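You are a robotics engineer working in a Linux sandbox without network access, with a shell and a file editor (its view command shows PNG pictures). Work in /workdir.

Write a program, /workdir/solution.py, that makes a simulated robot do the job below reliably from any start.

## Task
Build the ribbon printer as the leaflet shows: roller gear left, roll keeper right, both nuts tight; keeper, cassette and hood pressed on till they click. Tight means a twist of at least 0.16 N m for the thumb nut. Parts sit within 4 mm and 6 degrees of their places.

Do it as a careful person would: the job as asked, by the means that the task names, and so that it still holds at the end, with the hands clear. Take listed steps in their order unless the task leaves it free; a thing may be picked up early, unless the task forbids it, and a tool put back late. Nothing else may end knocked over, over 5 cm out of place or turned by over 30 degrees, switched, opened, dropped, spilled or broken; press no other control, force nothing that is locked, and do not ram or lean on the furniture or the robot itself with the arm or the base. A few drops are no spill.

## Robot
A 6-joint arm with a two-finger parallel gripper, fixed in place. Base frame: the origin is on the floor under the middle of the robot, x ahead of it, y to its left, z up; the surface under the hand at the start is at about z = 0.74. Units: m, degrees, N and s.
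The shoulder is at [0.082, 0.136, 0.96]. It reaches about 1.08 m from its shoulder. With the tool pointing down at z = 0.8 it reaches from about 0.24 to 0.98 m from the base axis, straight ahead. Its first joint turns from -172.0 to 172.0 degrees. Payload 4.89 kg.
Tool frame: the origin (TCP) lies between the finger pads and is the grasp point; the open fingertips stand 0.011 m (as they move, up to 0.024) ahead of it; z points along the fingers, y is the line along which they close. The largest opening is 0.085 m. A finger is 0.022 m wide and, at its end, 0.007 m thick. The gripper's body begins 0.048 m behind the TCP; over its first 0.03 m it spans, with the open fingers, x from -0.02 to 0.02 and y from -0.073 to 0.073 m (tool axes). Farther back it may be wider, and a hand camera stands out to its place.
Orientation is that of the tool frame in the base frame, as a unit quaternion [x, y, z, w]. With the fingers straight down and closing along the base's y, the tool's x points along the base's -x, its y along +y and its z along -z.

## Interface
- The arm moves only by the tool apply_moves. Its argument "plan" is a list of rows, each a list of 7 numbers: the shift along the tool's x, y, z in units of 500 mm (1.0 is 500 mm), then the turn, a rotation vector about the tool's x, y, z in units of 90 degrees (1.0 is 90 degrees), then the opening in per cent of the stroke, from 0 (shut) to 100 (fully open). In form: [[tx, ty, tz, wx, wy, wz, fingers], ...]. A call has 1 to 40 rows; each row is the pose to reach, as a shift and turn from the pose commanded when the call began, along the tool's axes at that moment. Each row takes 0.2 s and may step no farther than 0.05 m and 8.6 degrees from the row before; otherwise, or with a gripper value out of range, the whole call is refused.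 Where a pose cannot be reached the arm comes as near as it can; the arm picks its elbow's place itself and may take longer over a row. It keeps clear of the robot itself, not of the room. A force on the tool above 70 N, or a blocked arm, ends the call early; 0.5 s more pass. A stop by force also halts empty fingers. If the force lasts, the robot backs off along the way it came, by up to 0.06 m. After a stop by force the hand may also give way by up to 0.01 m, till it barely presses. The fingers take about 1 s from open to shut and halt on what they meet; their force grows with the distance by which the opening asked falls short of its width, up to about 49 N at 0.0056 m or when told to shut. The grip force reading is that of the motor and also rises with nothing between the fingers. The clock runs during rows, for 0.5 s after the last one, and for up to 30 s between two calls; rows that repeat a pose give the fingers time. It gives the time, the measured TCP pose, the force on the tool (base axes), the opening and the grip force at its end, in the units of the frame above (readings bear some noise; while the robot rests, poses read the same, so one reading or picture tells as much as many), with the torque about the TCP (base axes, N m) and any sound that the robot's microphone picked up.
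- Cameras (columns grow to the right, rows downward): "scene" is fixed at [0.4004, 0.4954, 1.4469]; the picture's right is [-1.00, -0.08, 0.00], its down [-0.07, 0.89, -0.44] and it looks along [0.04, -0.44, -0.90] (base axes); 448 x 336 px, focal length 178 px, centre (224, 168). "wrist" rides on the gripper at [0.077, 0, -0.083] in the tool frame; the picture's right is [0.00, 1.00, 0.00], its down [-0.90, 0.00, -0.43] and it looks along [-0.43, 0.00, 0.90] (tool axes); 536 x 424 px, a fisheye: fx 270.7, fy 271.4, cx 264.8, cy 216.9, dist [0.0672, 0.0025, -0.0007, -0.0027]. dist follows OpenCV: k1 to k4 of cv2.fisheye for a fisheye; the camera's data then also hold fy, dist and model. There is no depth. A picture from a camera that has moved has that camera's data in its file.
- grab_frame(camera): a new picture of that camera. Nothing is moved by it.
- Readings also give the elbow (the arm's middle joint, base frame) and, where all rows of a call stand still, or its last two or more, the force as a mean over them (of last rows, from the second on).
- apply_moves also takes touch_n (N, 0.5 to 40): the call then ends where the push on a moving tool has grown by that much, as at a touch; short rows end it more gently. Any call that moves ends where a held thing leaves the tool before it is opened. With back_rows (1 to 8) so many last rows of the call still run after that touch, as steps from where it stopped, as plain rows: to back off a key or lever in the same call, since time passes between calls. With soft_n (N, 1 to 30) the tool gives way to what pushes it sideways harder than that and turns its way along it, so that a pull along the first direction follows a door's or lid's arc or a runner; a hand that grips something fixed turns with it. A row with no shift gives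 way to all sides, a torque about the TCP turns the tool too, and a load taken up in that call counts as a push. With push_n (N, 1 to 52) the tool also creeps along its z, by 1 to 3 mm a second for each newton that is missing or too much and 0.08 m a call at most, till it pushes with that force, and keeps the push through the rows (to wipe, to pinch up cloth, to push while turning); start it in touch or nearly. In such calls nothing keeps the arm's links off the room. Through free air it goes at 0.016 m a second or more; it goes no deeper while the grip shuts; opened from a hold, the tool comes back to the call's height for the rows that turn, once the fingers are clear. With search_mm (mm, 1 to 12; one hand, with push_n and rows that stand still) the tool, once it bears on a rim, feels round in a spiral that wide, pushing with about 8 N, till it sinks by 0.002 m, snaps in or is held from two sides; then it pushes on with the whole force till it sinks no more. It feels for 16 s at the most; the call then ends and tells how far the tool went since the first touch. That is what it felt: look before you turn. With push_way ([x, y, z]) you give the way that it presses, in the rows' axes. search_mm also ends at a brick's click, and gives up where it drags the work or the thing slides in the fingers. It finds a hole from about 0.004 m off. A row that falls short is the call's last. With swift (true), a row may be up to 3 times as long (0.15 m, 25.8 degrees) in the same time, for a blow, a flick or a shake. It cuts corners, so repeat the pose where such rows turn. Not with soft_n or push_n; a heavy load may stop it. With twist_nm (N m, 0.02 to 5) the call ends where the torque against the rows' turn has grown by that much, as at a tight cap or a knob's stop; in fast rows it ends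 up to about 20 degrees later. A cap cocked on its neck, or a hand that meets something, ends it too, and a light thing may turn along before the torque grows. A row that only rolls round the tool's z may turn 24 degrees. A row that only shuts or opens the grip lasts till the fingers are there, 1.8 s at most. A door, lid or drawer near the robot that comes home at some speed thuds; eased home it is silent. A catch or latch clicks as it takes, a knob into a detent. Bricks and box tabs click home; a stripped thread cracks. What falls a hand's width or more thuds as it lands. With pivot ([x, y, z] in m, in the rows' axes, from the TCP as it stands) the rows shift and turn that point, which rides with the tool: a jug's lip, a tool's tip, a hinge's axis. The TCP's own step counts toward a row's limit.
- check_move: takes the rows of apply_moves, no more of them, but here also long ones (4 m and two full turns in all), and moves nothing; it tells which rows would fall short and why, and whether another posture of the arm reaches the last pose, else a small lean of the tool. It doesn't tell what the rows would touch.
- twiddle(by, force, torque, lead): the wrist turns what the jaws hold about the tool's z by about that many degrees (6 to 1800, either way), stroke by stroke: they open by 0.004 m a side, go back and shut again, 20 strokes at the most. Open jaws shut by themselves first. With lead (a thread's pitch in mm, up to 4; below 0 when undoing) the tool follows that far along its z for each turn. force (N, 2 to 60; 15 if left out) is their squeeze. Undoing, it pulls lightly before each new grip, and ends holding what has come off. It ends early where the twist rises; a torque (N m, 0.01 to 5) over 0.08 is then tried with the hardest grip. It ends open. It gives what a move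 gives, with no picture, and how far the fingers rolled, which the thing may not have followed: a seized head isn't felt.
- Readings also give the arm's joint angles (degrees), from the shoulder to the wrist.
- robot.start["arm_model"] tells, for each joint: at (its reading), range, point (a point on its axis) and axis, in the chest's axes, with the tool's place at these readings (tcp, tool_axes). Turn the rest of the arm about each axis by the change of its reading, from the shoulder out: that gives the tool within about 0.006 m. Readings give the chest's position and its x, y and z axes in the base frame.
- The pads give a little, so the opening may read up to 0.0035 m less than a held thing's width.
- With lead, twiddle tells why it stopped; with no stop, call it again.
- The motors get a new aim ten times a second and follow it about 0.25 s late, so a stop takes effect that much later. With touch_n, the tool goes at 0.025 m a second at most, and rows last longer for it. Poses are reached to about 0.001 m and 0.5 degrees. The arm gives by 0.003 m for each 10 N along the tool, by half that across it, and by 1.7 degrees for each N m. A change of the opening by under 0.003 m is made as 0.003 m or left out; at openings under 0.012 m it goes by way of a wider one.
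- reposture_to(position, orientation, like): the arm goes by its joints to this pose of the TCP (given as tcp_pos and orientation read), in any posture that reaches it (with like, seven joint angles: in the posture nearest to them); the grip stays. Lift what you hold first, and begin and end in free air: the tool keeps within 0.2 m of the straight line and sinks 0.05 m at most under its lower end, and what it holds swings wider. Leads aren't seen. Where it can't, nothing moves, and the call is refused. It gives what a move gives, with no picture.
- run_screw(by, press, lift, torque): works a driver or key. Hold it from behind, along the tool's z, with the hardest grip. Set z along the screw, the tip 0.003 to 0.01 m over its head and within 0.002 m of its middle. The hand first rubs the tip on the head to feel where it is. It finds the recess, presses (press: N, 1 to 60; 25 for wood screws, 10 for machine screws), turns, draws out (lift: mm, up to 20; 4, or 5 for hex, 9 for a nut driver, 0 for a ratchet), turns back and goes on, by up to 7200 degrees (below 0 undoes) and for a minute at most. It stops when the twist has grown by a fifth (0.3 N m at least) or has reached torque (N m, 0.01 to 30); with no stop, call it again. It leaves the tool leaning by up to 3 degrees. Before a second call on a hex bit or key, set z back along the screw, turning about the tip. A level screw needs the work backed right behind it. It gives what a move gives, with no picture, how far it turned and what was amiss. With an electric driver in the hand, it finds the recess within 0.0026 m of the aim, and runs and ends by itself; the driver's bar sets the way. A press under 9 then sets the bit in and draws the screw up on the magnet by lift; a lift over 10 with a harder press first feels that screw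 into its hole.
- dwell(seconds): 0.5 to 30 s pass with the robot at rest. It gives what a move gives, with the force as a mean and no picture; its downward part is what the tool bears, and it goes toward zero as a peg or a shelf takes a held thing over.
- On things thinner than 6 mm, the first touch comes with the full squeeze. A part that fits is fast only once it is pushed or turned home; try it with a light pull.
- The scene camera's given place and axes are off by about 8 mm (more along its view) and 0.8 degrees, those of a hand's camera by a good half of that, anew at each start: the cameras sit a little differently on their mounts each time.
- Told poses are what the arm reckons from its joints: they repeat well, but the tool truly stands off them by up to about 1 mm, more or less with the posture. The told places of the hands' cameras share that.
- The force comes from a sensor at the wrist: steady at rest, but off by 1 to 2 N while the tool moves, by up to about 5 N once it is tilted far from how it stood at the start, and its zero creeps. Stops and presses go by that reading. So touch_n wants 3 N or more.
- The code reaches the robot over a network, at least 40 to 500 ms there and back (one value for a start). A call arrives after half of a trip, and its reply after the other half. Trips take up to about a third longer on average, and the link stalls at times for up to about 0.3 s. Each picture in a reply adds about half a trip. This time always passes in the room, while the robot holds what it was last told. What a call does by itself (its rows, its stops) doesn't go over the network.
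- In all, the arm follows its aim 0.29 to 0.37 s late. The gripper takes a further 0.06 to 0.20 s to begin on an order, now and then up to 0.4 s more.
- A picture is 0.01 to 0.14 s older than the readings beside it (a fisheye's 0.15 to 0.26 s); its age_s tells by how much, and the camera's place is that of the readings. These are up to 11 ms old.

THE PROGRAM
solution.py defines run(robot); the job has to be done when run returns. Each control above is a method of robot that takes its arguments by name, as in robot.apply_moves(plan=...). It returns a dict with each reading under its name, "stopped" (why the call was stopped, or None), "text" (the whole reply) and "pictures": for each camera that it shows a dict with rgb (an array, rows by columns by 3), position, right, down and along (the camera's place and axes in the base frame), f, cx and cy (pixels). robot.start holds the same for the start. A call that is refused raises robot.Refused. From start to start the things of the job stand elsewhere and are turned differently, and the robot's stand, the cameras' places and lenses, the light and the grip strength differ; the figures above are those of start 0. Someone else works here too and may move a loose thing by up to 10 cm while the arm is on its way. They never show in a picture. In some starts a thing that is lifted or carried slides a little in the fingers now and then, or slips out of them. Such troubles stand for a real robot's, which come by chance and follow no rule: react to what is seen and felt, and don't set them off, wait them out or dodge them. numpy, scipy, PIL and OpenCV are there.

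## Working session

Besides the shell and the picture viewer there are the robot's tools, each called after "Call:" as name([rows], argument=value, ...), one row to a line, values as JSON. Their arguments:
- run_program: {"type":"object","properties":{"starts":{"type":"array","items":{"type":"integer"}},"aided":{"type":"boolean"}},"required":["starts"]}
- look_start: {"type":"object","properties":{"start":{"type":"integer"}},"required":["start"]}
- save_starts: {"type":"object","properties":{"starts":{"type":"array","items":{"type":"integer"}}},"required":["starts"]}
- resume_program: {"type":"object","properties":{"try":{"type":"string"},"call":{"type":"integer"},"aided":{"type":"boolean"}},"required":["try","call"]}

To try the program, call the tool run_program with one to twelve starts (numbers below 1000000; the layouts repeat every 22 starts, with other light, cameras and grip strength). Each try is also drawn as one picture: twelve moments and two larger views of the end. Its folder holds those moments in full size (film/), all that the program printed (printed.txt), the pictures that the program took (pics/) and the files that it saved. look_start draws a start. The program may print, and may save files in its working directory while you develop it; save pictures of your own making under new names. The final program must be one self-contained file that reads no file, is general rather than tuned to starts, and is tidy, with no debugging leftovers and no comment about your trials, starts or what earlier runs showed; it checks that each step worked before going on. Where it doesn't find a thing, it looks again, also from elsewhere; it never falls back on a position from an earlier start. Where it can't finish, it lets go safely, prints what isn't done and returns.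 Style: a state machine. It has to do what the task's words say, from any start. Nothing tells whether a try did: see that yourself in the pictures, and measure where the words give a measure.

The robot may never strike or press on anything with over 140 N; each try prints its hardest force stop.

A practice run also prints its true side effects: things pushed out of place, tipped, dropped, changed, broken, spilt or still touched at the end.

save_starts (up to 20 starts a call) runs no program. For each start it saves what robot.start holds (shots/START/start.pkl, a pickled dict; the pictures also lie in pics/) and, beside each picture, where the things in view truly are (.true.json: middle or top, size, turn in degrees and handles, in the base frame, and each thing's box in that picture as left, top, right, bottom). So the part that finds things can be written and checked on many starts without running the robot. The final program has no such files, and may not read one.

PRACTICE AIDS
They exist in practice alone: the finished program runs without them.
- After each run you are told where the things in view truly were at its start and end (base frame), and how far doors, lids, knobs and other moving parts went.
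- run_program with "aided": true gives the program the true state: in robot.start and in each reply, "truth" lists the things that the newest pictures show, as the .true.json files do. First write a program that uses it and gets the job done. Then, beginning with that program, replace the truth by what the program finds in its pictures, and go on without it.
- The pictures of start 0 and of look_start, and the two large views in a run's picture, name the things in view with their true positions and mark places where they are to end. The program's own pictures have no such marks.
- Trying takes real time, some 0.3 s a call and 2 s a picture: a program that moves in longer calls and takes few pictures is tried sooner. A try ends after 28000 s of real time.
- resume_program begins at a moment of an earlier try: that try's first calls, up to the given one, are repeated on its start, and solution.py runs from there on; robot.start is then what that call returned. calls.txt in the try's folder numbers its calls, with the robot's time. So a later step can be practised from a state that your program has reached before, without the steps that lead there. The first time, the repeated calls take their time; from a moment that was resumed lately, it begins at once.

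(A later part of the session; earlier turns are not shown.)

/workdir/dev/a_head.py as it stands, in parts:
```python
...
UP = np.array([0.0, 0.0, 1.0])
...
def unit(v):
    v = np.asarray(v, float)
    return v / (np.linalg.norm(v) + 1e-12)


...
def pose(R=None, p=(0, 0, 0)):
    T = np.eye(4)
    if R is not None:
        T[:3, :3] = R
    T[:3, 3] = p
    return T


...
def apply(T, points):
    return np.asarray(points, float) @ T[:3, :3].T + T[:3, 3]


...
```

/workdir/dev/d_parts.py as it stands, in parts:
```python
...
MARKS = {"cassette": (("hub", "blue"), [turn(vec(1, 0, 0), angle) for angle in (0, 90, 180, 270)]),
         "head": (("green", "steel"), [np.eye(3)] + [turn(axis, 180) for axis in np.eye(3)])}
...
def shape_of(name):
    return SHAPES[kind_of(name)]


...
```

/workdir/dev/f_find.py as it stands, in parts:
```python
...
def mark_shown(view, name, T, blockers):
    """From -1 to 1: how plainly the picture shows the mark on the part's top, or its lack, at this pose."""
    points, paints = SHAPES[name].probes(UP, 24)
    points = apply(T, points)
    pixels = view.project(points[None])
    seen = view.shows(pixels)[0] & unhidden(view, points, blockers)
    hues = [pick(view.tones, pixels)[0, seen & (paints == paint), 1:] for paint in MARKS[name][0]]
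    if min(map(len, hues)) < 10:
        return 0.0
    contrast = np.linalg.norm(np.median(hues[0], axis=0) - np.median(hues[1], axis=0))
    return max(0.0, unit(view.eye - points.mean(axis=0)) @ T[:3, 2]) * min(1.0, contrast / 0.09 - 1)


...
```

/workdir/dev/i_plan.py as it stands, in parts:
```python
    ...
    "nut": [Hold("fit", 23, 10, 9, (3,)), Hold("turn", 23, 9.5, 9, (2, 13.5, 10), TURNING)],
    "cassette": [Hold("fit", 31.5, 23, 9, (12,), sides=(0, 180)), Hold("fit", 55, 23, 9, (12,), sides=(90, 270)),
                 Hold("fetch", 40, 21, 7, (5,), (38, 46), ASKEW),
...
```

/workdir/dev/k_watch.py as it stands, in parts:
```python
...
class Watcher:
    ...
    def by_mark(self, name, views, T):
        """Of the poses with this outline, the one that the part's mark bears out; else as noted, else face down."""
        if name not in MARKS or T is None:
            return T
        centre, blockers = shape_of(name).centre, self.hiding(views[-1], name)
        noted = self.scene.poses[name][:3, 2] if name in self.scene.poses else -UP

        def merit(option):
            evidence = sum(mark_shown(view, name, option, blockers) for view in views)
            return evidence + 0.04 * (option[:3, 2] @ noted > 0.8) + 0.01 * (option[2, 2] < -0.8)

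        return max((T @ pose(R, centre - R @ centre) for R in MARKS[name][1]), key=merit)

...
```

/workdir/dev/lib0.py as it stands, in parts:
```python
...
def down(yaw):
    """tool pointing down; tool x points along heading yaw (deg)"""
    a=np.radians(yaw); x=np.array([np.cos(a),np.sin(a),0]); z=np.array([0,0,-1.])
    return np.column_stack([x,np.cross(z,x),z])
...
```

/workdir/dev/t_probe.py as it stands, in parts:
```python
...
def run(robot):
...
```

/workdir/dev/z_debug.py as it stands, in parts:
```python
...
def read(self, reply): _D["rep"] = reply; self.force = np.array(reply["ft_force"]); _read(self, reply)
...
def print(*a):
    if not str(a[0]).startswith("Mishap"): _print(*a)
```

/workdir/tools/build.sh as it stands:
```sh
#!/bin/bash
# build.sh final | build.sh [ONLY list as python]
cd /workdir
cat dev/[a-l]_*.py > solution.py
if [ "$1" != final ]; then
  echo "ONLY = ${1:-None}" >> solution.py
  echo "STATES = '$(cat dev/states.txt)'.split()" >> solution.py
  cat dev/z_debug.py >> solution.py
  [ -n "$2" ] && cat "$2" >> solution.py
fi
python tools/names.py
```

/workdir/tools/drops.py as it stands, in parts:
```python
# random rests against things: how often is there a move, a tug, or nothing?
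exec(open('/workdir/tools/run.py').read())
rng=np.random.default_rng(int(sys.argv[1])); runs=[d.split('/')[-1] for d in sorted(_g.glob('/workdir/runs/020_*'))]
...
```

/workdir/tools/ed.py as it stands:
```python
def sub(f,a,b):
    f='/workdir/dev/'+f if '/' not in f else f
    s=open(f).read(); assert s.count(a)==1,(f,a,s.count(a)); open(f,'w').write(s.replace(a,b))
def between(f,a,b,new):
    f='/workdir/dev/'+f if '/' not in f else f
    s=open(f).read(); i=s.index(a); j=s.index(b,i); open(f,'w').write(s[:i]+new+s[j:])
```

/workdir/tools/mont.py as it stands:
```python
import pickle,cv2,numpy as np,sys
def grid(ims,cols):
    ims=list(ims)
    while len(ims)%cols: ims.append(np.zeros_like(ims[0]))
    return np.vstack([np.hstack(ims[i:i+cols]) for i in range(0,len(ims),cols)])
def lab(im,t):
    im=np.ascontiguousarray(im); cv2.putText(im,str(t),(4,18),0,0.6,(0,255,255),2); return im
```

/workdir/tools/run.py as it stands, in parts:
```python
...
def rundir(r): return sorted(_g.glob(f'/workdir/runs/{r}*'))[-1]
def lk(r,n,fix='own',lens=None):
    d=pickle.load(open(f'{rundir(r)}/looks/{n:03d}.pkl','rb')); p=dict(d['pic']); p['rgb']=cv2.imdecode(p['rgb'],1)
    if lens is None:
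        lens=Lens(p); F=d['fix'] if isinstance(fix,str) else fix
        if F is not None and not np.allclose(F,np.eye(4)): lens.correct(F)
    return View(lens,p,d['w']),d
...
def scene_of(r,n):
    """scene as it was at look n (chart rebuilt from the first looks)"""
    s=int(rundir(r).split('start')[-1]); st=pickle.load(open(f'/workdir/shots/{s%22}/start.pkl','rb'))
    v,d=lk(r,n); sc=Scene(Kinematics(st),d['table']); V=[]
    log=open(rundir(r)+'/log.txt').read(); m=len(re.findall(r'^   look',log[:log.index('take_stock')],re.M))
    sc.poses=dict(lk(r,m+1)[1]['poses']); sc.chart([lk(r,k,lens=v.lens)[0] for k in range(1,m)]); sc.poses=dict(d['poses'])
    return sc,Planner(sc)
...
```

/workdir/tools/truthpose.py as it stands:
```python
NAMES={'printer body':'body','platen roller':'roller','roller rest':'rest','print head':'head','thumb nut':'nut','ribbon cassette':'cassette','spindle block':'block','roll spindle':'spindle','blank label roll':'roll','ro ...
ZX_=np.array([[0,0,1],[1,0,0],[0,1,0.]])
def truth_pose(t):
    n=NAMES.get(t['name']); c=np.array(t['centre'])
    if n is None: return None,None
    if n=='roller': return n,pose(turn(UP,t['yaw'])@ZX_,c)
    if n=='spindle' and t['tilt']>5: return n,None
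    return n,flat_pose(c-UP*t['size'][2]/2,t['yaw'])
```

View /workdir/out/a.png

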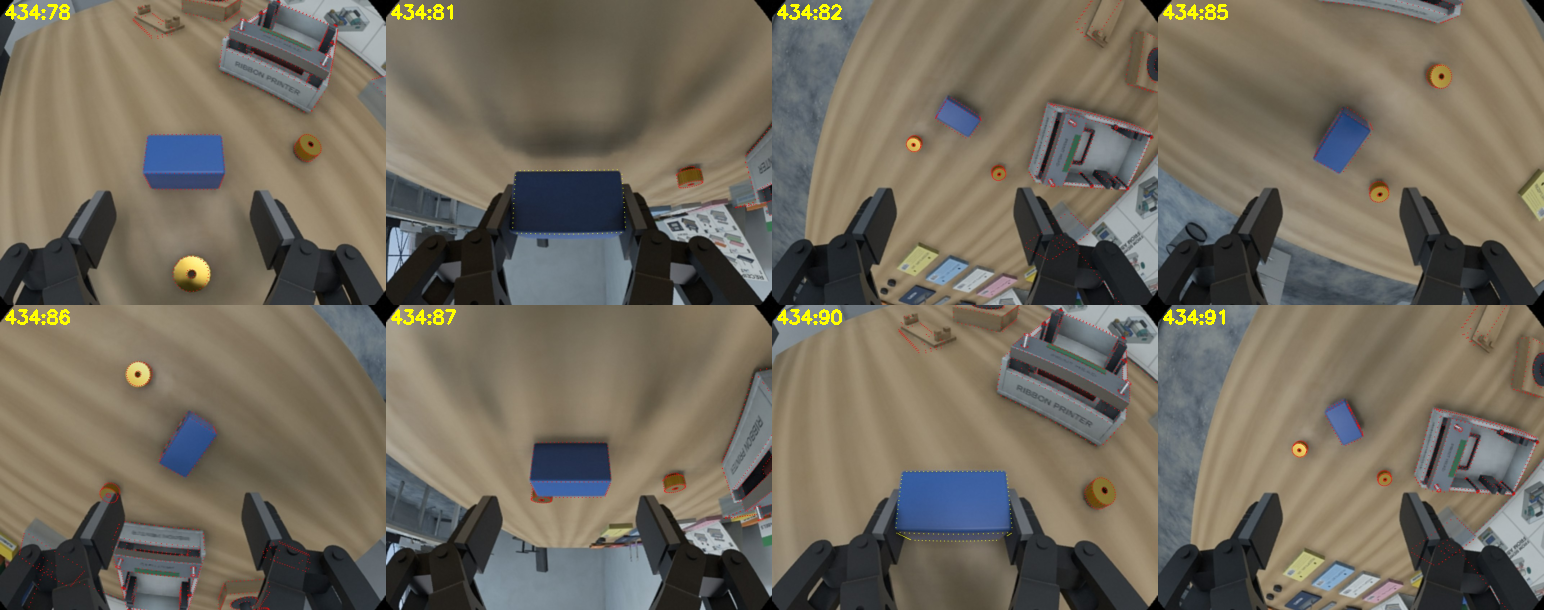

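```bash
cd /workdir; cat > /tmp/e.py <<'EOF'
exec(open('/workdir/tools/run.py').read())
for r in ('036_start434','036_start439','034_start437','036_start432'):
    log=open(rundir(r)+'/log.txt').read(); i=log.index('plan cassette')
    for mm in list(re.finditer(r'NOTE ex (\d+) True up\[([^\]]*)\]',log[i:]))[:9]:
        n=int(mm[1]); 
        try: T=lk(r,n+1)[1]['poses']['cassette']
        except Exception: continue
        VS=[lk(r,k) for k in (n-2,n-1,n)]; V=[v for v,_ in VS]; tt=[t['tilt'] for v,d in VS for t in d['truth'] if 'cass' in t['name']]
        c=shape_of('cassette').centre; s=''
        for R in MARKS['cassette'][1]:
            O=T@pose(R,c-R@c); e=[]
            for v in V:
                f=unit(v.eye-apply(O,(0,0,0.032)))@O[:3,2]
                if f>0: e.append(f"{f:.2f}:{mark_shown(v,'cassette',O,[])/f:+.1f}")
            s+=f" |z{O[2,2]:+.0f} "+' '.join(e)
        print(r[-3:],n,tt[:1],s.replace('0.','.'))
EOF
python /tmp/e.py
```

```text
434 51 [90]  |z+0 .13:+.3 .20:+1.0 |z-1  |z-0 .20:-.8 |z+1 .93:-1.0 .92:-.8 .93:-.6
434 59 [90]  |z+0 .17:+.6 |z-1  |z-0 .16:-.9 .21:-1.0 |z+1 .92:-1.0 .93:-1.0 .93:-.9
434 68 [90]  |z-1  |z-0 .22:-.9 .08:-.9 |z+1 .93:-.9 .93:-.8 .92:-.8 |z+0 .10:-.5
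434 77 []  |z-1  |z-0 .12:-.8 .25:-1.0 |z+1 .91:-.7 .92:-.7 .92:-.8 |z+0 .22:-.9
434 86 [90]  |z-1  |z-0 .23:-.9 .09:-.8 |z+1 .93:-1.0 .92:-.8 .92:-.8 |z+0 .10:-.6
434 95 [180]  |z-1  |z-0 .10:-.7 .23:-.9 |z+1 .93:-.9 .92:-.8 .92:-.8 |z+0 .23:-1.0
434 104 [90]  |z-1  |z-0 .24:-.8 .11:-.9 |z+1 .93:-.9 .92:-.8 .93:-.8 |z+0 .08:-.7
434 113 []  |z-1  |z-0 .13:-.9 .25:-1.0 |z+1 .91:-.7 .92:-.8 .93:-.8 |z+0 .21:-.8
434 122 [90]  |z-1  |z-0 .22:-.9 .08:-.9 |z+1 .93:-1.0 .93:-.8 .92:-.8 |z+0 .11:-.5
439 52 [90]  |z+0 .19:+.8 .18:+.6 |z-1  |z-0 .16:-.9 |z+1 .92:-.9 .92:-.9 .93:-.7
439 60 [90]  |z-1  |z-0 .18:-.9 .18:-.9 |z+1 .92:-.9 .92:-1.0 .93:-.9 |z+0 .18:+.1
439 69 []  |z-1  |z-0 .30:-1.0 |z+1 .92:-.9 .92:-.8 .92:-.8 |z+0 .30:-.7
439 78 [90]  |z-0 .30:+1.0 |z+0  |z+0 .29:-.6 |z-0 .30:-.6
439 87 [0]  |z+1 .92:+1.0 .92:+1.0 .92:+1.0 |z+0 .30:-.7 |z-1  |z-0 .29:-.9
439 95 [90]  |z+0 .29:+1.0 |z-1  |z-0 .28:-.9 |z+1 .92:-.9 .92:-.7 .92:-.9
437 61 [90]  |z-0 .29:+1.0 |z+1 .92:-.9 .90:-.9 .93:-.7 |z+0  |z-1 
437 69 [90]  |z-1  |z-0 .25:-.9 .04:-.9 |z+1 .93:-.8 .92:-.9 .93:-.8 |z+0 .06:-.9
437 77 [90]  |z-1  |z-0 .27:-1.0 |z+1 .93:-.7 .91:-.9 .93:-.9 |z+0 
437 86 []  |z-1  |z-0 .23:-.9 .15:-.8 |z+1 .92:-.9 .92:-1.0 .92:-.9 |z+0 .12:-.6
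437 95 [90]  |z+0  |z-1  |z-0 .25:-.9 |z+1 .94:-.7 .92:-.9 .92:-.9
437 103 [90]  |z-1  |z-0 .28:-1.0 |z+1 .92:-.7 .89:-1.0 .94:-1.0 |z+0 
437 112 [180]  |z-1  |z-0 .29:-.9 .10:-.9 |z+1 .91:-.8 .92:-.9 .92:-.7 |z+0 .04:-.4
437 121 [90]  |z+0  |z-1  |z-0 .27:-1.0 |z+1 .93:-.8 .93:-1.0 .92:-.8
437 130 [0]  |z+1 .93:+1.0 .93:+1.0 .92:+1.0 |z+0  |z-1  |z-0 .27:-.9
432 52 [90]  |z-0 .16:+1.0 .18:+1.0 |z+1 .93:-.9 .92:-.7 .93:-.8 |z+0 .19:-.8 |z-1 
432 60 [90]  |z-0 .26:+1.0 |z+1 .94:-.8 .93:-.9 .93:-.9 |z+0  |z-1 
432 66 [90]  |z-0 .28:+1.0 |z+1 .93:-.9 .93:-.9 .93:-1.0 |z+0  |z-1 
432 72 [90]  |z-0 .28:+1.0 |z+1 .93:-.9 .93:-.9 .93:-.9 |z+0  |z-1 
432 78 [90]  |z-0 .27:+1.0 |z+1 .93:-.8 .93:-.9 .93:-.9 |z+0  |z-1 
432 84 [90]  |z-0 .28:+1.0 |z+1 .93:-.8 .93:-.9 .93:-.8 |z+0  |z-1 
432 90 [90]  |z-0 .28:+1.0 |z+1 .93:-.9 .93:-.9 .93:-.9 |z+0  |z-1 
432 96 [90]  |z-0 .27:+1.0 |z+1 .93:-.8 .93:-.9 .93:-.9 |z+0  |z-1 
432 102 [90]  |z-0 .27:+1.0 |z+1 .93:-.8 .93:-.9 .93:-.9 |z+0  |z-1 
```

```bash
cd /workdir; python - <<'EOF'
exec(open('/workdir/tools/ed.py').read())
sub('dev/f_find.py','''    return max(0.0, unit(view.eye - points.mean(axis=0)) @ T[:3, 2]) * min(1.0, contrast / 0.09 - 1)''','''    return max(0.0, unit(view.eye - points.mean(axis=0)) @ T[:3, 2] - 0.14) * min(1.0, contrast / 0.09 - 1)''')
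sub('dev/k_watch.py','''the one that the part's mark bears out; else as noted, else face down."""''','''the one that the part's mark bears out, else the nearest to that noted."""''')
sub('dev/k_watch.py','''if name in self.scene.poses else -UP''','''if name in self.scene.poses else UP''')
sub('dev/k_watch.py','''            evidence = sum(mark_shown(view, name, option, blockers) for view in views)
            return evidence + 0.04 * (option[:3, 2] @ noted > 0.8) + 0.01 * (option[2, 2] < -0.8)
''','''            return sum(mark_shown(view, name, option, blockers) for view in views) + 0.015 * option[:3, 2] @ noted
''')
EOF
grep -n "by_mark" dev/*.py; tools/build.sh "['spindle','roller','head','cassette']" dev/t_flip.py
```

```text
dev/k_watch.py:90:    def by_mark(self, name, views, T):
dev/k_watch.py:112:            found = [(score, self.by_mark(name, [view], T)) for score, T in found]
dev/k_watch.py:169:            T, rival = self.by_mark(name, views, T), self.by_mark(name, views, rival)
```

Call:
run_program(starts=[432,434,437,439], aided=true)

```text
start 432: the program ran to its end; ended at 919 s after 295 calls; force stops 0; side effects: none; picture: runs/038_start432/film.png
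truly, at the start (base frame, m): printer body middle [0.319, -0.683, 0.774], turned 45.0 degrees; roll spindle middle [0.622, -0.483, 0.792], turned -2.0 degrees; blank label roll middle [0.665, -0.601, 0.764], turned 91.0 degrees; platen roller middle [0.399, -0.507, 0.759], turned -130.0 degrees; print head middle [0.222, -0.869, 0.745], turned -42.0 degrees; roll keeper middle [0.45, -0.566, 0.747], turned 52.0 degrees; ribbon cassette middle [0.217, -0.534, 0.756], turned -120.0 degrees; roll hood middle [0.135, -0.95, 0.764], turned -109.0 degrees; thumb nut middle [0.121, -0.722, 0.747], turned -26.0 degrees; thumb nut middle [-0.006, -0.702, 0.747], turned 53.0 degrees; roller rest middle [0.4, -0.507, 0.751], turned -130.0 degrees; spindle block middle [0.488, -0.658, 0.754], turned -135.0 degrees
truly, at the end (base frame, m): printer body middle [0.319, -0.683, 0.774], turned 45.0 degrees; roll spindle middle [0.487, -0.657, 0.796], turned -9.0 degrees; blank label roll middle [0.665, -0.601, 0.764], turned 91.0 degrees; platen roller middle [0.367, -0.731, 0.771], turned 46.0 degrees; print head middle [0.375, -0.739, 0.79], turned 45.0 degrees; roll keeper middle [0.45, -0.566, 0.747], turned 52.0 degrees; ribbon cassette middle [0.337, -0.701, 0.764], turned 45.0 degrees; roll hood middle [0.135, -0.95, 0.764], turned -109.0 degrees; thumb nut middle [0.121, -0.722, 0.747], turned -26.0 degrees; thumb nut middle [-0.006, -0.702, 0.747], turned 53.0 degrees; spindle block middle [0.488, -0.657, 0.754], turned -135.0 degrees; roller rest middle [0.399, -0.507, 0.751], turned -130.0 degrees; leaflet middle [0.506, -0.886, 0.873], turned -140.0 degrees
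All steps are done.

start 434: the program ran to its end; ended at 908 s after 276 calls; force stops 0; side effects: none; picture: runs/038_start434/film.png
truly, at the start (base frame, m): printer body middle [0.546, 0.592, 0.774], turned 25.0 degrees; roll spindle middle [0.293, 0.724, 0.76], turned 180.0 degrees; blank label roll middle [0.231, 0.801, 0.764], turned -41.0 degrees; platen roller middle [0.36, 0.454, 0.759], turned 0.0 degrees; print head middle [0.46, 0.391, 0.745], turned 0.0 degrees; roll keeper middle [0.212, 0.673, 0.747], turned 83.0 degrees; ribbon cassette middle [0.748, 0.565, 0.756], turned 12.0 degrees; roll hood middle [0.727, 0.684, 0.764], turned 172.0 degrees; thumb nut middle [0.675, 0.478, 0.747], turned -85.0 degrees; thumb nut middle [0.706, 0.334, 0.747], turned -5.0 degrees; roller rest middle [0.36, 0.455, 0.751], turned 0.0 degrees; spindle block middle [0.352, 0.59, 0.754], turned 30.0 degrees
truly, at the end (base frame, m): printer body middle [0.546, 0.592, 0.774], turned 25.0 degrees; roll spindle middle [0.352, 0.589, 0.796], turned -161.0 degrees; blank label roll middle [0.231, 0.801, 0.764], turned -41.0 degrees; platen roller middle [0.575, 0.53, 0.771], turned 25.0 degrees; print head middle [0.581, 0.52, 0.79], turned 25.0 degrees; roll keeper middle [0.212, 0.673, 0.747], turned 83.0 degrees; ribbon cassette middle [0.557, 0.569, 0.764], turned -155.0 degrees; roll hood middle [0.727, 0.684, 0.764], turned 172.0 degrees; thumb nut middle [0.675, 0.478, 0.747], turned -85.0 degrees; thumb nut middle [0.706, 0.334, 0.747], turned -5.0 degrees; spindle block middle [0.352, 0.59, 0.754], turned 30.0 degrees; leaflet middle [0.53, 0.873, 0.873], turned 0.0 degrees; roller rest middle [0.352, 0.465, 0.751], turned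 7.0 degrees; rubber band carton middle [0.86, 0.782, 0.753], turned -3.0 degrees; staple carton middle [0.81, 0.85, 0.755], turned -6.0 degrees
All steps are done.

start 437: the program ran to its end; ended at 769 s after 242 calls; force stops 0; side effects: none; picture: runs/038_start437/film.png
truly, at the start (base frame, m): printer body middle [0.647, -0.148, 0.774], turned -101.0 degrees; roll spindle middle [0.445, -0.074, 0.792], turned 71.0 degrees; blank label roll middle [0.855, 0.142, 0.764], turned -94.0 degrees; platen roller middle [0.645, 0.044, 0.759], turned -112.0 degrees; print head middle [0.472, -0.452, 0.745], turned 92.0 degrees; roll keeper middle [0.624, 0.201, 0.747], turned 48.0 degrees; ribbon cassette middle [0.773, -0.467, 0.756], turned -92.0 degrees; roll hood middle [0.691, -0.319, 0.764], turned -19.0 degrees; thumb nut middle [0.462, -0.252, 0.747], turned 139.0 degrees; thumb nut middle [0.564, -0.4, 0.747], turned -109.0 degrees; roller rest middle [0.646, 0.043, 0.751], turned -112.0 degrees; spindle block middle [0.76, 0.03, 0.754], turned -90.0 degrees; leaflet middle [0.933, -0.119, 0.873], turned -92.0 degrees
truly, at the end (base frame, m): printer body middle [0.647, -0.148, 0.774], turned -101.0 degrees; roll spindle middle [0.76, 0.031, 0.796], turned 85.0 degrees; blank label roll middle [0.855, 0.142, 0.764], turned -94.0 degrees; platen roller middle [0.58, -0.135, 0.771], turned -101.0 degrees; print head middle [0.569, -0.133, 0.79], turned -101.0 degrees; roll keeper middle [0.624, 0.201, 0.747], turned 48.0 degrees; ribbon cassette middle [0.621, -0.143, 0.764], turned -100.0 degrees; roll hood middle [0.691, -0.319, 0.764], turned -19.0 degrees; thumb nut middle [0.462, -0.252, 0.747], turned 139.0 degrees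; thumb nut middle [0.564, -0.4, 0.747], turned -109.0 degrees; roller rest middle [0.646, 0.043, 0.751], turned -112.0 degrees; spindle block middle [0.76, 0.03, 0.754], turned -90.0 degrees; leaflet middle [0.933, -0.119, 0.873], turned -92.0 degrees; rubber band carton middle [0.882, -0.46, 0.753], turned -93.0 degrees; staple carton middle [0.95, -0.41, 0.755], turned -96.0 degrees
All steps are done.

start 439: the program ran to its end; ended at 790 s after 235 calls; force stops 0; side effects: none; picture: runs/038_start439/film.png
truly, at the start (base frame, m): printer body middle [0.578, 0.565, 0.774], turned 16.0 degrees; roll spindle middle [0.335, 0.595, 0.792], turned -79.0 degrees; blank label roll middle [0.276, 0.739, 0.764], turned -137.0 degrees; platen roller middle [0.415, 0.507, 0.759], turned -16.0 degrees; print head middle [0.74, 0.433, 0.745], turned -3.0 degrees; roll keeper middle [0.304, 0.372, 0.747], turned 120.0 degrees; ribbon cassette middle [0.517, 0.383, 0.756], turned -178.0 degrees; roll hood middle [0.782, 0.528, 0.764], turned 177.0 degrees; spindle block middle [0.42, 0.61, 0.754], turned 0.0 degrees; roller rest middle [0.416, 0.508, 0.751], turned -16.0 degrees
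truly, at the end (base frame, m): printer body middle [0.578, 0.565, 0.774], turned 16.0 degrees; roll spindle middle [0.42, 0.61, 0.796], turned -81.0 degrees; blank label roll middle [0.276, 0.739, 0.764], turned -137.0 degrees; platen roller middle [0.596, 0.498, 0.771], turned 16.0 degrees; print head middle [0.599, 0.487, 0.79], turned 16.0 degrees; roll keeper middle [0.304, 0.368, 0.747], turned 118.0 degrees; ribbon cassette middle [0.585, 0.54, 0.764], turned 16.0 degrees; roll hood middle [0.783, 0.53, 0.764], turned 177.0 degrees; thumb nut middle [0.707, 0.323, 0.747], turned -152.0 degrees; thumb nut middle [0.784, 0.255, 0.747], turned -21.0 degrees; spindle block middle [0.42, 0.61, 0.754], turned 0.0 degrees; roller rest middle [0.416, 0.508, 0.751], turned -15.0 degrees; leaflet middle [0.554, 0.81, 0.873], turned 3.0 degrees; staple carton middle [0.86, 0.8, 0.755], turned -6.0 degrees; rubber band carton middle [0.91, 0.732, 0.753], turned -3.0 degrees
All steps are done.
```

```bash
cd /workdir; cp -r dev old/dev_038; tools/build.sh final; awk 'length>120' solution.py; cp solution.py old/final_039.py; ls runs/038_start432 runs/028_start1000; python tools/sm.py 038 | grep -E "!!" | cut -c1-400 | head -12
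```

```text
runs/028_start1000:
calls.txt
film
film.png
pics
printed.txt
solution.py

runs/038_start432:
calls.txt
film
film.png
log.txt
looks
pics
printed.txt
solution.py
   head {!! 27 DROP up0.5 z113} <recover> {search head 27} {ex 32 True up[0.00 0.00 1.00] z5 flat 0.64 free 0.64} {found 32} cpu-plan34 ins=0.3
   cassette {!! 41 DROP up0.5 z96} <recover> {search cassette 41} {ex 46 True up[0.00 -1.00 -0.00] z16 flat 0.31 free 0.78} {found 46} cost4.4/lean0/0/turnup0.0 cpu-plan39 {!! 49 DROP up-0.8 z108} <recover> {search cassette 49} {ex 54 True up[0.00 0.00 -1.00] z16 flat 0.35 free 0.85} {found 54} cost12.2/lean35/55/turnup0.0 cpu-plan46 <set_down> {search cassette 58} {ex 63 True up[0.00 1.00 0.00] z
   head {!! 32 DROP up0.5 z114} <recover> {search head 32} {ex 37 True up[-0.01 -0.01 -1.00] z6 flat 0.45 free 0.73} {found 37} cost9.7/lean35/55/turnup0.0 cpu-plan41 STOP:stopped in row 7: the held thing left the tool {!! 40 the arm was stopped on its way (stopped in row 7: the held thing left the tool; the commanded pose is now the measured one)} <recover> {search head 40} {ex 45 True up[-0.00 -
   cassette {!! 63 DROP up0.7 z94} <recover> {search cassette 63} {ex 68 True up[0.00 1.00 0.00] z16 flat 0.32 free 0.77} {found 68} cost9.2/lean54/36/fitup1.0 cpu-plan26 G[71]5.7mm/12.7 {!! 71 DROP up1.0 z92} <recover> {search cassette 71} {ex 76 True up[0.00 0.00 1.00] z16 flat 0.83 free 0.83} {found 76} cpu-plan26 {!! 79 DROP up0.5 z100} <recover> {search cassette 79} {ex 84 True up[0.00 -1.00 
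   head STOP:stopped in row 6: the held thing left the tool {!! 28 the arm was stopped on its way (stopped in row 6: the held thing left the tool; the commanded pose is now the measured one)} <recover> {search head 28} {ex 33 True up[0.00 0.00 1.00] z5 flat 0.61 free 0.62} {found 33} cpu-plan40 ins=0.1
   cassette {!! 42 DROP up0.5 z100} <recover> {search cassette 42} {ex 47 True up[0.00 -1.00 -0.00] z16 flat 0.29 free 0.72} {found 47} cost11.9/lean35/55/turnup1.0 cpu-plan25 {!! 50 DROP up1.0 z102} <recover> {search cassette 50} {ex 55 True up[0.00 0.00 1.00] z16 flat 0.70 free 0.71} {found 55} cpu-plan26 {!! 58 DROP up0.6 z115} <recover> {search cassette 58} {ex 63 True up[0.00 1.00 0.00] z16 f
   head {!! 23 DROP up0.5 z114} <recover> {search head 23} {ex 28 True up[-0.02 -0.01 -1.00] z7 flat 0.38 free 0.61} {found 28} cost9.5/lean34/55/turnup0.0 cpu-plan34 <set_down> {search head 32} {ex 37 True up[-1.00 -0.00 0.01] z55 flat 0.44 free 0.32} {found 37} cost11.0/lean54/36 cpu-plan40 rea[38]:head=0.20/0.5mm G[41]3.5mm/0.3 ins=-0.3
   cassette {!! 46 DROP up0.7 z94} <recover> {search cassette 46} {ex 51 True up[0.00 -1.00 -0.00] z16 flat 0.34 free 0.83} {found 51} cost9.5/lean54/36/fitup1.0 cpu-plan30 {!! 54 DROP up1.0 z92} <recover> {search cassette 54} {ex 59 True up[0.00 0.00 1.00] z16 flat 0.85 free 0.85} {found 59} cpu-plan29 {!! 62 DROP up0.5 z100} <recover> {search cassette 62} {ex 67 True up[0.00 -1.00 -0.00] z16 fla
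```

Call:
run_program(starts=[1011,1012,1013,1014,1015,1016,1017,1018,1019,1020,1021,1022])

```text
start 1011: the program ran to its end; ended at 950 s after 297 calls; force stops 0; side effects: none; picture: runs/039_start1011/film.png
truly, at the start (base frame, m): printer body middle [0.578, 0.564, 0.774], turned 16.0 degrees; roll spindle middle [0.335, 0.595, 0.792], turned -79.0 degrees; blank label roll middle [0.276, 0.739, 0.764], turned -137.0 degrees; platen roller middle [0.416, 0.507, 0.759], turned -16.0 degrees; print head middle [0.74, 0.432, 0.745], turned -3.0 degrees; roll keeper middle [0.304, 0.372, 0.747], turned 120.0 degrees; ribbon cassette middle [0.517, 0.383, 0.756], turned -178.0 degrees; roll hood middle [0.783, 0.528, 0.764], turned 177.0 degrees; thumb nut middle [0.707, 0.322, 0.747], turned -152.0 degrees; thumb nut middle [0.784, 0.255, 0.747], turned -21.0 degrees; roller rest middle [0.416, 0.507, 0.751], turned -16.0 degrees; spindle block middle [0.42, 0.61, 0.754], turned 0.0 degrees
truly, at the end (base frame, m): printer body middle [0.578, 0.564, 0.774], turned 15.0 degrees; roll spindle middle [0.565, 0.611, 0.784], turned 105.0 degrees; blank label roll middle [0.565, 0.611, 0.783], turned 105.0 degrees; platen roller middle [0.595, 0.497, 0.771], turned 15.0 degrees; print head middle [0.599, 0.486, 0.79], turned 15.0 degrees; roll keeper middle [0.596, 0.619, 0.784], turned 105.0 degrees; ribbon cassette middle [0.584, 0.539, 0.764], turned -165.0 degrees; roll hood middle [0.564, 0.613, 0.81], turned -165.0 degrees; thumb nut middle [0.646, 0.491, 0.803], turned -52.0 degrees; thumb nut middle [0.555, 0.467, 0.803], turned -15.0 degrees; spindle block middle [0.42, 0.609, 0.754], turned 0.0 degrees; roller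 rest middle [0.416, 0.507, 0.751], turned -15.0 degrees; leaflet middle [0.555, 0.809, 0.873], turned 3.0 degrees; staple carton middle [0.86, 0.8, 0.755], turned -6.0 degrees; rubber band carton middle [0.91, 0.732, 0.753], turned -3.0 degrees
Mishap: the arm was stopped on its way (stopped in row 7: the held thing left the tool; the commanded pose is now the measured one).
Mishap: the arm was stopped on its way (stopped in row 6: the held thing left the tool; the commanded pose is now the measured one).
All steps are done.

start 1012: the program ran to its end; ended at 799 s after 198 calls; force stops 0; side effects: none; picture: runs/039_start1012/film.png
truly, at the start (base frame, m): printer body middle [0.805, 0.257, 0.774], turned -47.0 degrees; roll spindle middle [0.592, 0.354, 0.76], turned 136.0 degrees; blank label roll middle [0.684, 0.552, 0.764], turned -153.0 degrees; platen roller middle [0.594, 0.274, 0.759], turned -69.0 degrees; print head middle [0.66, 0.14, 0.745], turned -100.0 degrees; roll keeper middle [0.56, 0.495, 0.747], turned -99.0 degrees; ribbon cassette middle [0.687, 0.316, 0.756], turned 73.0 degrees; roll hood middle [0.981, 0.115, 0.764], turned -87.0 degrees; thumb nut middle [0.719, -0.046, 0.747], turned -93.0 degrees; roller rest middle [0.595, 0.274, 0.751], turned -69.0 degrees; spindle block middle [0.728, 0.417, 0.754], turned -45.0 degrees
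truly, at the end (base frame, m): printer body middle [0.804, 0.257, 0.774], turned -47.0 degrees; roll spindle middle [0.839, 0.289, 0.784], turned -137.0 degrees; blank label roll middle [0.839, 0.289, 0.783], turned -137.0 degrees; platen roller middle [0.753, 0.21, 0.771], turned -47.0 degrees; print head middle [0.745, 0.203, 0.79], turned -47.0 degrees; roll keeper middle [0.861, 0.266, 0.784], turned -137.0 degrees; ribbon cassette middle [0.785, 0.239, 0.764], turned 133.0 degrees; roll hood middle [0.841, 0.291, 0.81], turned -47.0 degrees; thumb nut middle [0.708, 0.232, 0.803], turned -57.0 degrees; thumb nut middle [0.771, 0.163, 0.803], turned -86.0 degrees; spindle block middle [0.728, 0.417, 0.754], turned -45.0 degrees; roller rest middle [0.596, 0.274, 0.751], turned -69.0 degrees; leaflet middle [0.993, 0.455, 0.873], turned -45.0 degrees; staple carton middle [1.174, 0.24, 0.755], turned -51.0 degrees; rubber band carton middle [1.161, 0.157, 0.753], turned -48.0 degrees
All steps are done.

start 1013: the program ran to its end; ended at 811 s after 225 calls; force stops 0; side effects: none; picture: runs/039_start1013/film.png
truly, at the start (base frame, m): printer body middle [0.487, 0.653, 0.774], turned 9.0 degrees; roll spindle middle [0.295, 0.474, 0.792], turned 135.0 degrees; blank label roll middle [0.175, 0.783, 0.764], turned -39.0 degrees; platen roller middle [0.338, 0.595, 0.759], turned 23.0 degrees; print head middle [0.628, 0.461, 0.745], turned 142.0 degrees; roll keeper middle [0.203, 0.617, 0.747], turned 125.0 degrees; ribbon cassette middle [0.397, 0.486, 0.756], turned 17.0 degrees; roll hood middle [0.694, 0.63, 0.764], turned 153.0 degrees; thumb nut middle [0.76, 0.465, 0.747], turned -164.0 degrees; thumb nut middle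 [0.764, 0.516, 0.747], turned -41.0 degrees; roller rest middle [0.337, 0.595, 0.751], turned 23.0 degrees; spindle block middle [0.32, 0.71, 0.754], turned 0.0 degrees
truly, at the end (base frame, m): printer body middle [0.487, 0.653, 0.774], turned 9.0 degrees; roll spindle middle [0.479, 0.7, 0.784], turned -81.0 degrees; blank label roll middle [0.48, 0.7, 0.783], turned -81.0 degrees; platen roller middle [0.497, 0.585, 0.771], turned 9.0 degrees; print head middle [0.499, 0.573, 0.79], turned 9.0 degrees; roll keeper middle [0.511, 0.705, 0.784], turned 99.0 degrees; ribbon cassette middle [0.491, 0.627, 0.764], turned 9.0 degrees; roll hood middle [0.479, 0.703, 0.81], turned -171.0 degrees; thumb nut middle [0.454, 0.559, 0.803], turned -171.0 degrees; thumb nut middle [0.547, 0.573, 0.803], turned -46.0 degrees; roller rest middle [0.337, 0.596, 0.751], turned 23.0 degrees; spindle block middle [0.32, 0.71, 0.754], turned 0.0 degrees; leaflet middle [0.47, 0.905, 0.873], turned 3.0 degrees; staple carton middle [0.76, 0.9, 0.755], turned -6.0 degrees; rubber band carton middle [0.81, 0.832, 0.753], turned -3.0 degrees
Mishap: the arm was stopped on its way (stopped in row 6: the held thing left the tool; the commanded pose is now the measured one).
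All steps are done.

start 1014: the program ran to its end; ended at 942 s after 239 calls; force stops 0; side effects: none; picture: runs/039_start1014/film.png
truly, at the start (base frame, m): printer body middle [0.508, 0.478, 0.774], turned 9.0 degrees; roll spindle middle [0.549, 0.667, 0.792], turned 107.0 degrees; blank label roll middle [0.2, 0.67, 0.764], turned -54.0 degrees; platen roller middle [0.32, 0.489, 0.759], turned -29.0 degrees; print head middle [0.843, 0.664, 0.745], turned -61.0 degrees; roll keeper middle [0.2, 0.509, 0.747], turned 90.0 degrees; ribbon cassette middle [0.648, 0.332, 0.756], turned -100.0 degrees; roll hood middle [0.676, 0.628, 0.764], turned -78.0 degrees; thumb nut middle [0.722, 0.396, 0.747], turned 55.0 degrees; thumb nut middle [0.852, 0.527, 0.747], turned -91.0 degrees; roller rest middle [0.32, 0.489, 0.751], turned -29.0 degrees
truly, at the end (base frame, m): printer body middle [0.508, 0.478, 0.774], turned 9.0 degrees; roll spindle middle [0.502, 0.525, 0.784], turned 99.0 degrees; blank label roll middle [0.501, 0.525, 0.783], turned -81.0 degrees; platen roller middle [0.517, 0.409, 0.771], turned 8.0 degrees; print head middle [0.519, 0.398, 0.79], turned 8.0 degrees; roll keeper middle [0.534, 0.53, 0.784], turned 99.0 degrees; ribbon cassette middle [0.512, 0.452, 0.764], turned 9.0 degrees; roll hood middle [0.5, 0.528, 0.81], turned -171.0 degrees; thumb nut middle [0.474, 0.384, 0.803], turned 39.0 degrees; thumb nut middle [0.567, 0.398, 0.803], turned 19.0 degrees; roller rest middle [0.32, 0.489, 0.751], turned -29.0 degrees; spindle block middle [0.368, 0.659, 0.754], turned 0.0 degrees; leaflet middle [0.53, 0.873, 0.873], turned 0.0 degrees
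Mishap: the head didn't come up.
All steps are done.

start 1015: the program ran to its end; ended at 886 s after 224 calls; force stops 0; side effects: none; picture: runs/039_start1015/film.png
truly, at the start (base frame, m): printer body middle [0.629, -0.074, 0.774], turned 84.0 degrees; roll spindle middle [0.878, 0.073, 0.77], turned -82.0 degrees; blank label roll middle [0.892, 0.223, 0.764], turned -178.0 degrees; platen roller middle [0.638, 0.078, 0.759], turned -111.0 degrees; print head middle [0.484, -0.234, 0.745], turned -132.0 degrees; roll keeper middle [0.685, 0.25, 0.747], turned 107.0 degrees; ribbon cassette middle [0.823, -0.405, 0.756], turned 166.0 degrees; roll hood middle [0.803, -0.224, 0.764], turned -89.0 degrees; roller rest middle [0.638, 0.077, 0.751], turned -111.0 degrees; spindle block middle [0.76, 0.092, 0.754], turned -85.0 degrees
truly, at the end (base frame, m): printer body middle [0.629, -0.073, 0.774], turned 84.0 degrees; roll spindle middle [0.582, -0.068, 0.784], turned -6.0 degrees; blank label roll middle [0.582, -0.068, 0.783], turned -6.0 degrees; platen roller middle [0.698, -0.081, 0.771], turned 84.0 degrees; print head middle [0.709, -0.082, 0.79], turned 84.0 degrees; roll keeper middle [0.585, -0.036, 0.784], turned 174.0 degrees; ribbon cassette middle [0.655, -0.076, 0.764], turned -95.0 degrees; roll hood middle [0.579, -0.068, 0.81], turned -96.0 degrees; thumb nut middle [0.712, -0.129, 0.803], turned 62.0 degrees; thumb nut middle [0.722, -0.035, 0.803], turned 166.0 degrees; roller rest middle [0.638, 0.077, 0.751], turned -111.0 degrees; spindle block middle [0.759, 0.092, 0.754], turned -85.0 degrees; leaflet middle [1.015, -0.083, 0.873], turned -89.0 degrees
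All steps are done.

start 1016: the program ran to its end; ended at 743 s after 206 calls; force stops 0; side effects: none; picture: runs/039_start1016/film.png
truly, at the start (base frame, m): printer body middle [0.534, 0.627, 0.774], turned -2.0 degrees; roll spindle middle [0.245, 0.676, 0.792], turned 101.0 degrees; blank label roll middle [0.202, 0.491, 0.764], turned 138.0 degrees; platen roller middle [0.363, 0.534, 0.759], turned 35.0 degrees; print head middle [0.618, 0.376, 0.745], turned -83.0 degrees; roll keeper middle [0.212, 0.586, 0.747], turned -16.0 degrees; ribbon cassette middle [0.758, 0.514, 0.756], turned -93.0 degrees; roll hood middle [0.7, 0.664, 0.764], turned -5.0 degrees; thumb nut middle [0.677, 0.573, 0.747], turned -172.0 degrees; thumb nut middle [0.808, 0.557, 0.747], turned 23.0 degrees
truly, at the end (base frame, m): printer body middle [0.534, 0.627, 0.774], turned -3.0 degrees; roll spindle middle [0.536, 0.675, 0.784], turned 87.0 degrees; blank label roll middle [0.536, 0.675, 0.783], turned -93.0 degrees; platen roller middle [0.53, 0.558, 0.771], turned -3.0 degrees; print head middle [0.53, 0.547, 0.79], turned -2.0 degrees; roll keeper middle [0.568, 0.674, 0.784], turned 87.0 degrees; ribbon cassette middle [0.532, 0.601, 0.764], turned -3.0 degrees; roll hood middle [0.536, 0.677, 0.81], turned -3.0 degrees; thumb nut middle [0.483, 0.541, 0.803], turned 169.0 degrees; thumb nut middle [0.577, 0.537, 0.803], turned 105.0 degrees; spindle block middle [0.37, 0.659, 0.754], turned 0.0 degrees; leaflet middle [0.477, 0.855, 0.873], turned -1.0 degrees; roller rest middle [0.363, 0.535, 0.751], turned 35.0 degrees; staple carton middle [0.81, 0.85, 0.755], turned -6.0 degrees; rubber band carton middle [0.86, 0.782, 0.753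], turned -3.0 degrees; ribbon carton middle [0.815, 0.93, 0.785], turned 3.0 degrees
All steps are done.

start 1017: the program ran to its end; ended at 911 s after 229 calls; force stops 0; side effects: none; picture: runs/039_start1017/film.png
truly, at the start (base frame, m): printer body middle [0.824, -0.012, 0.774], turned -37.0 degrees; roll spindle middle [0.813, 0.246, 0.776], turned 79.0 degrees; blank label roll middle [0.731, 0.28, 0.764], turned -34.0 degrees; platen roller middle [0.632, 0.067, 0.759], turned -38.0 degrees; print head middle [0.588, -0.007, 0.745], turned 162.0 degrees; roll keeper middle [0.587, 0.217, 0.747], turned -140.0 degrees; ribbon cassette middle [1.066, -0.227, 0.756], turned -91.0 degrees; roll hood middle [0.961, -0.104, 0.764], turned -48.0 degrees; thumb nut middle [0.877, -0.257, 0.747], turned -63.0 degrees; thumb nut middle [0.663, -0.314, 0.747], turned 120.0 degrees
truly, at the end (base frame, m): printer body middle [0.819, -0.013, 0.774], turned -36.0 degrees; roll spindle middle [0.847, 0.026, 0.784], turned 54.0 degrees; blank label roll middle [0.847, 0.025, 0.783], turned -126.0 degrees; platen roller middle [0.778, -0.069, 0.771], turned -36.0 degrees; print head middle [0.772, -0.078, 0.79], turned -36.0 degrees; roll keeper middle [0.873, 0.007, 0.784], turned -126.0 degrees; ribbon cassette middle [0.804, -0.034, 0.764], turned -36.0 degrees; roll hood middle [0.849, 0.027, 0.81], turned -36.0 degrees; thumb nut middle [0.729, -0.057, 0.803], turned -73.0 degrees; thumb nut middle [0.805, -0.112, 0.803], turned 118.0 degrees; spindle block middle [0.77, 0.143, 0.754], turned -39.0 degrees; roller rest middle [0.632, 0.068, 0.751], turned -38.0 degrees; leaflet middle [1.035, 0.2, 0.873], turned -46.0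 degrees; rubber band carton middle [1.196, -0.091, 0.753], turned -48.0 degrees; staple carton middle [1.209, -0.007, 0.755], turned -51.0 degrees
All steps are done.

start 1018: the program ran to its end; ended at 732 s after 206 calls; force stops 0; side effects: none; picture: runs/039_start1018/film.png
truly, at the start (base frame, m): printer body middle [0.573, 0.629, 0.774], turned -21.0 degrees; roll spindle middle [0.271, 0.653, 0.792], turned 82.0 degrees; blank label roll middle [0.294, 0.795, 0.764], turned -56.0 degrees; platen roller middle [0.398, 0.512, 0.759], turned -12.0 degrees; print head middle [0.599, 0.437, 0.745], turned 50.0 degrees; roll keeper middle [0.264, 0.55, 0.747], turned 171.0 degrees; ribbon cassette middle [0.77, 0.443, 0.756], turned 162.0 degrees; roll hood middle [0.851, 0.626, 0.764], turned -96.0 degrees; thumb nut middle [0.73, 0.593, 0.747], turned -45.0 degrees; roller rest middle [0.398, 0.513, 0.751], turned -12.0 degrees
truly, at the end (base frame, m): printer body middle [0.572, 0.629, 0.774], turned -21.0 degrees; roll spindle middle [0.589, 0.674, 0.784], turned 69.0 degrees; blank label roll middle [0.589, 0.674, 0.783], turned -111.0 degrees; platen roller middle [0.547, 0.565, 0.771], turned -21.0 degrees; print head middle [0.544, 0.554, 0.79], turned -20.0 degrees; roll keeper middle [0.619, 0.663, 0.784], turned 69.0 degrees; ribbon cassette middle [0.563, 0.605, 0.764], turned 159.0 degrees; roll hood middle [0.59, 0.676, 0.81], turned 159.0 degrees; thumb nut middle [0.585, 0.53, 0.803], turned -55.0 degrees; thumb nut middle [0.497, 0.564, 0.803], turned 156.0 degrees; spindle block middle [0.42, 0.66, 0.754], turned 0.0 degrees; leaflet middle [0.581, 0.867, 0.873], turned 0.0 degrees; roller rest middle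 [0.398, 0.513, 0.751], turned -12.0 degrees; staple carton middle [0.86, 0.85, 0.755], turned -6.0 degrees; rubber band carton middle [0.91, 0.782, 0.753], turned -3.0 degrees
All steps are done.

start 1019: the program ran to its end; ended at 971 s after 272 calls; force stops 0; side effects: none; picture: runs/039_start1019/film.png
truly, at the start (base frame, m): printer body middle [0.529, 0.648, 0.774], turned -176.0 degrees; roll spindle middle [0.572, 0.437, 0.792], turned 126.0 degrees; blank label roll middle [0.259, 0.587, 0.764], turned 106.0 degrees; platen roller middle [0.356, 0.457, 0.759], turned -23.0 degrees; print head middle [0.666, 0.275, 0.745], turned -26.0 degrees; roll keeper middle [0.183, 0.493, 0.747], turned -7.0 degrees; ribbon cassette middle [0.843, 0.579, 0.756], turned 9.0 degrees; roll hood middle [0.738, 0.679, 0.764], turned 1.0 degrees; thumb nut middle [0.66, 0.446, 0.747], turned -14.0 degrees; thumb nut middle [0.802, 0.485, 0.747], turned -63.0 degrees; roller rest middle [0.356, 0.458, 0.751], turned -23.0 degrees
truly, at the end (base frame, m): printer body middle [0.528, 0.648, 0.774], turned -176.0 degrees; roll spindle middle [0.533, 0.6, 0.784], turned 94.0 degrees; blank label roll middle [0.533, 0.6, 0.783], turned 94.0 degrees; platen roller middle [0.524, 0.718, 0.771], turned -176.0 degrees; print head middle [0.524, 0.729, 0.79], turned -177.0 degrees; roll keeper middle [0.501, 0.598, 0.784], turned -86.0 degrees; ribbon cassette middle [0.527, 0.674, 0.764], turned -176.0 degrees; roll hood middle [0.532, 0.598, 0.81], turned 4.0 degrees; thumb nut middle [0.476, 0.733, 0.803], turned 9.0 degrees; thumb nut middle [0.569, 0.739, 0.803], turned -77.0 degrees; spindle block middle [0.37, 0.66, 0.754], turned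 0.0 degrees; leaflet middle [0.53, 0.873, 0.873], turned 0.0 degrees; roller rest middle [0.355, 0.457, 0.751], turned -23.0 degrees; staple carton middle [0.81, 0.85, 0.755], turned -6.0 degrees; rubber band carton middle [0.86, 0.782, 0.753], turned -3.0 degrees; ribbon carton middle [0.815, 0.93, 0.785], turned 3.0 degrees
Mishap: the arm was stopped on its way (stopped in row 5: the held thing left the tool; the commanded pose is now the measured one).
All steps are done.

start 1020: the program ran to its end; ended at 858 s after 224 calls; force stops 0; side effects: none; picture: runs/039_start1020/film.png
truly, at the start (base frame, m): printer body middle [0.646, 0.384, 0.774], turned 81.0 degrees; roll spindle middle [0.62, 0.655, 0.777], turned -16.0 degrees; blank label roll middle [0.374, 0.59, 0.764], turned -103.0 degrees; platen roller middle [0.428, 0.487, 0.759], turned 6.0 degrees; print head middle [0.895, 0.536, 0.745], turned 96.0 degrees; roll keeper middle [0.369, 0.373, 0.747], turned -7.0 degrees; ribbon cassette middle [0.916, 0.253, 0.756], turned 6.0 degrees; roll hood middle [0.751, 0.547, 0.764], turned -82.0 degrees; thumb nut middle [0.747, 0.202, 0.747], turned 18.0 degrees; thumb nut middle [0.885, 0.421, 0.747], turned 83.0 degrees; roller rest middle [0.428, 0.488, 0.751], turned 6.0 degrees
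truly, at the end (base frame, m): printer body middle [0.646, 0.383, 0.774], turned 81.0 degrees; roll spindle middle [0.599, 0.391, 0.784], turned -9.0 degrees; blank label roll middle [0.599, 0.392, 0.783], turned -9.0 degrees; platen roller middle [0.715, 0.373, 0.771], turned 82.0 degrees; print head middle [0.726, 0.371, 0.79], turned 81.0 degrees; roll keeper middle [0.604, 0.423, 0.784], turned -9.0 degrees; ribbon cassette middle [0.672, 0.379, 0.764], turned -99.0 degrees; roll hood middle [0.597, 0.391, 0.81], turned -99.0 degrees; thumb nut middle [0.741, 0.417, 0.803], turned 28.0 degrees; thumb nut middle [0.726, 0.324, 0.803], turned 178.0 degrees; spindle block middle [0.588, 0.549, 0.754], turned 3.0 degrees; roller rest middle [0.428, 0.487, 0.751], turned 5.0 degrees; leaflet middle [0.63, 0.774, 0.873], turned 0.0 degrees
All steps are done.

start 1021: the program ran to its end; ended at 725 s after 203 calls; force stops 0; side effects: none; picture: runs/039_start1021/film.png
truly, at the start (base frame, m): printer body middle [0.771, -0.306, 0.774], turned -95.0 degrees; roll spindle middle [0.715, -0.186, 0.792], turned 8.0 degrees; blank label roll middle [0.837, 0.004, 0.764], turned -86.0 degrees; platen roller middle [0.627, -0.092, 0.759], turned -100.0 degrees; print head middle [0.55, -0.243, 0.745], turned -124.0 degrees; roll keeper middle [0.68, 0.046, 0.747], turned -13.0 degrees; ribbon cassette middle [0.587, -0.499, 0.756], turned 154.0 degrees; roll hood middle [0.825, -0.474, 0.764], turned -77.0 degrees; thumb nut middle [0.589, -0.339, 0.747], turned 176.0 degrees; thumb nut middle [0.429, -0.475, 0.747], turned 25.0 degrees; roller rest middle [0.627, -0.092, 0.751], turned -100.0 degrees
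truly, at the end (base frame, m): printer body middle [0.771, -0.305, 0.774], turned -95.0 degrees; roll spindle middle [0.818, -0.311, 0.784], turned -5.0 degrees; blank label roll middle [0.818, -0.312, 0.783], turned 175.0 degrees; print head middle [0.691, -0.298, 0.79], turned -95.0 degrees; roll keeper middle [0.815, -0.343, 0.784], turned 174.0 degrees; ribbon cassette middle [0.745, -0.303, 0.764], turned -95.0 degrees; roll hood middle [0.821, -0.31, 0.81], turned -96.0 degrees; thumb nut middle [0.679, -0.344, 0.803], turned -176.0 degrees; thumb nut middle [0.688, -0.25, 0.803], turned 21.0 degrees; spindle block middle [0.81, -0.12, 0.754], turned -90.0 degrees; leaflet middle [1.014, -0.227, 0.873], turned -88.0 degrees; roller rest middle [0.627, -0.092, 0.751], turned -100.0 degrees; staple carton middle [1.0, -0.56, 0.755], turned -96.0 degrees; rubber band carton middle [0.932, -0.61, 0.753], turned -93.0 degrees; ribbon carton middle [1.08, -0.565, 0.785], turned -87.0 degrees; index tab carton middle [0.998, -0.65, 0.76], turned -86.0 degrees
All steps are done.

start 1022: the program ran to its end; ended at 975 s after 282 calls; force stops 0; side effects: none; picture: runs/039_start1022/film.png
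truly, at the start (base frame, m): printer body middle [0.655, 0.451, 0.774], turned -12.0 degrees; roll spindle middle [0.525, 0.378, 0.792], turned 178.0 degrees; blank label roll middle [0.34, 0.52, 0.764], turned 150.0 degrees; platen roller middle [0.437, 0.287, 0.759], turned -1.0 degrees; print head middle [0.599, 0.274, 0.745], turned 20.0 degrees; roll keeper middle [0.378, 0.355, 0.747], turned -88.0 degrees; ribbon cassette middle [0.883, 0.198, 0.756], turned 40.0 degrees; roll hood middle [0.896, 0.431, 0.764], turned -2.0 degrees; thumb nut middle [0.776, 0.365, 0.747], turned -134.0 degrees
truly, at the end (base frame, m): printer body middle [0.654, 0.451, 0.774], turned -13.0 degrees; roll spindle middle [0.665, 0.498, 0.784], turned -102.0 degrees; blank label roll middle [0.665, 0.498, 0.783], turned 78.0 degrees; platen roller middle [0.639, 0.384, 0.771], turned -13.0 degrees; print head middle [0.637, 0.372, 0.79], turned -12.0 degrees; roll keeper middle [0.697, 0.491, 0.784], turned -102.0 degrees; ribbon cassette middle [0.649, 0.426, 0.764], turned 167.0 degrees; roll hood middle [0.665, 0.5, 0.81], turned -13.0 degrees; thumb nut middle [0.681, 0.355, 0.803], turned -160.0 degrees; thumb nut middle [0.589, 0.375, 0.803], turned 29.0 degrees; spindle block middle [0.47, 0.51, 0.754], turned 0.0 degrees; leaflet middle [0.632, 0.711, 0.873], turned 0.0 degrees; roller rest middle [0.437, 0.287, 0.751], turned -1.0 degrees; rubber band carton middle [0.96, 0.632, 0.753], turned -3.0 degrees; staple carton middle [0.91, 0.7, 0.755], turned -6.0 degrees; ribbon carton middle [0.915, 0.78, 0.785], turned 3.0 degrees
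Mishap: the arm was stopped on its way (stopped in row 9: the held thing left the tool; the commanded pose is now the measured one).
Mishap: the arm was stopped on its way (stopped in row 17: the held thing left the tool; the commanded pose is now the measured one).
All steps are done.
```

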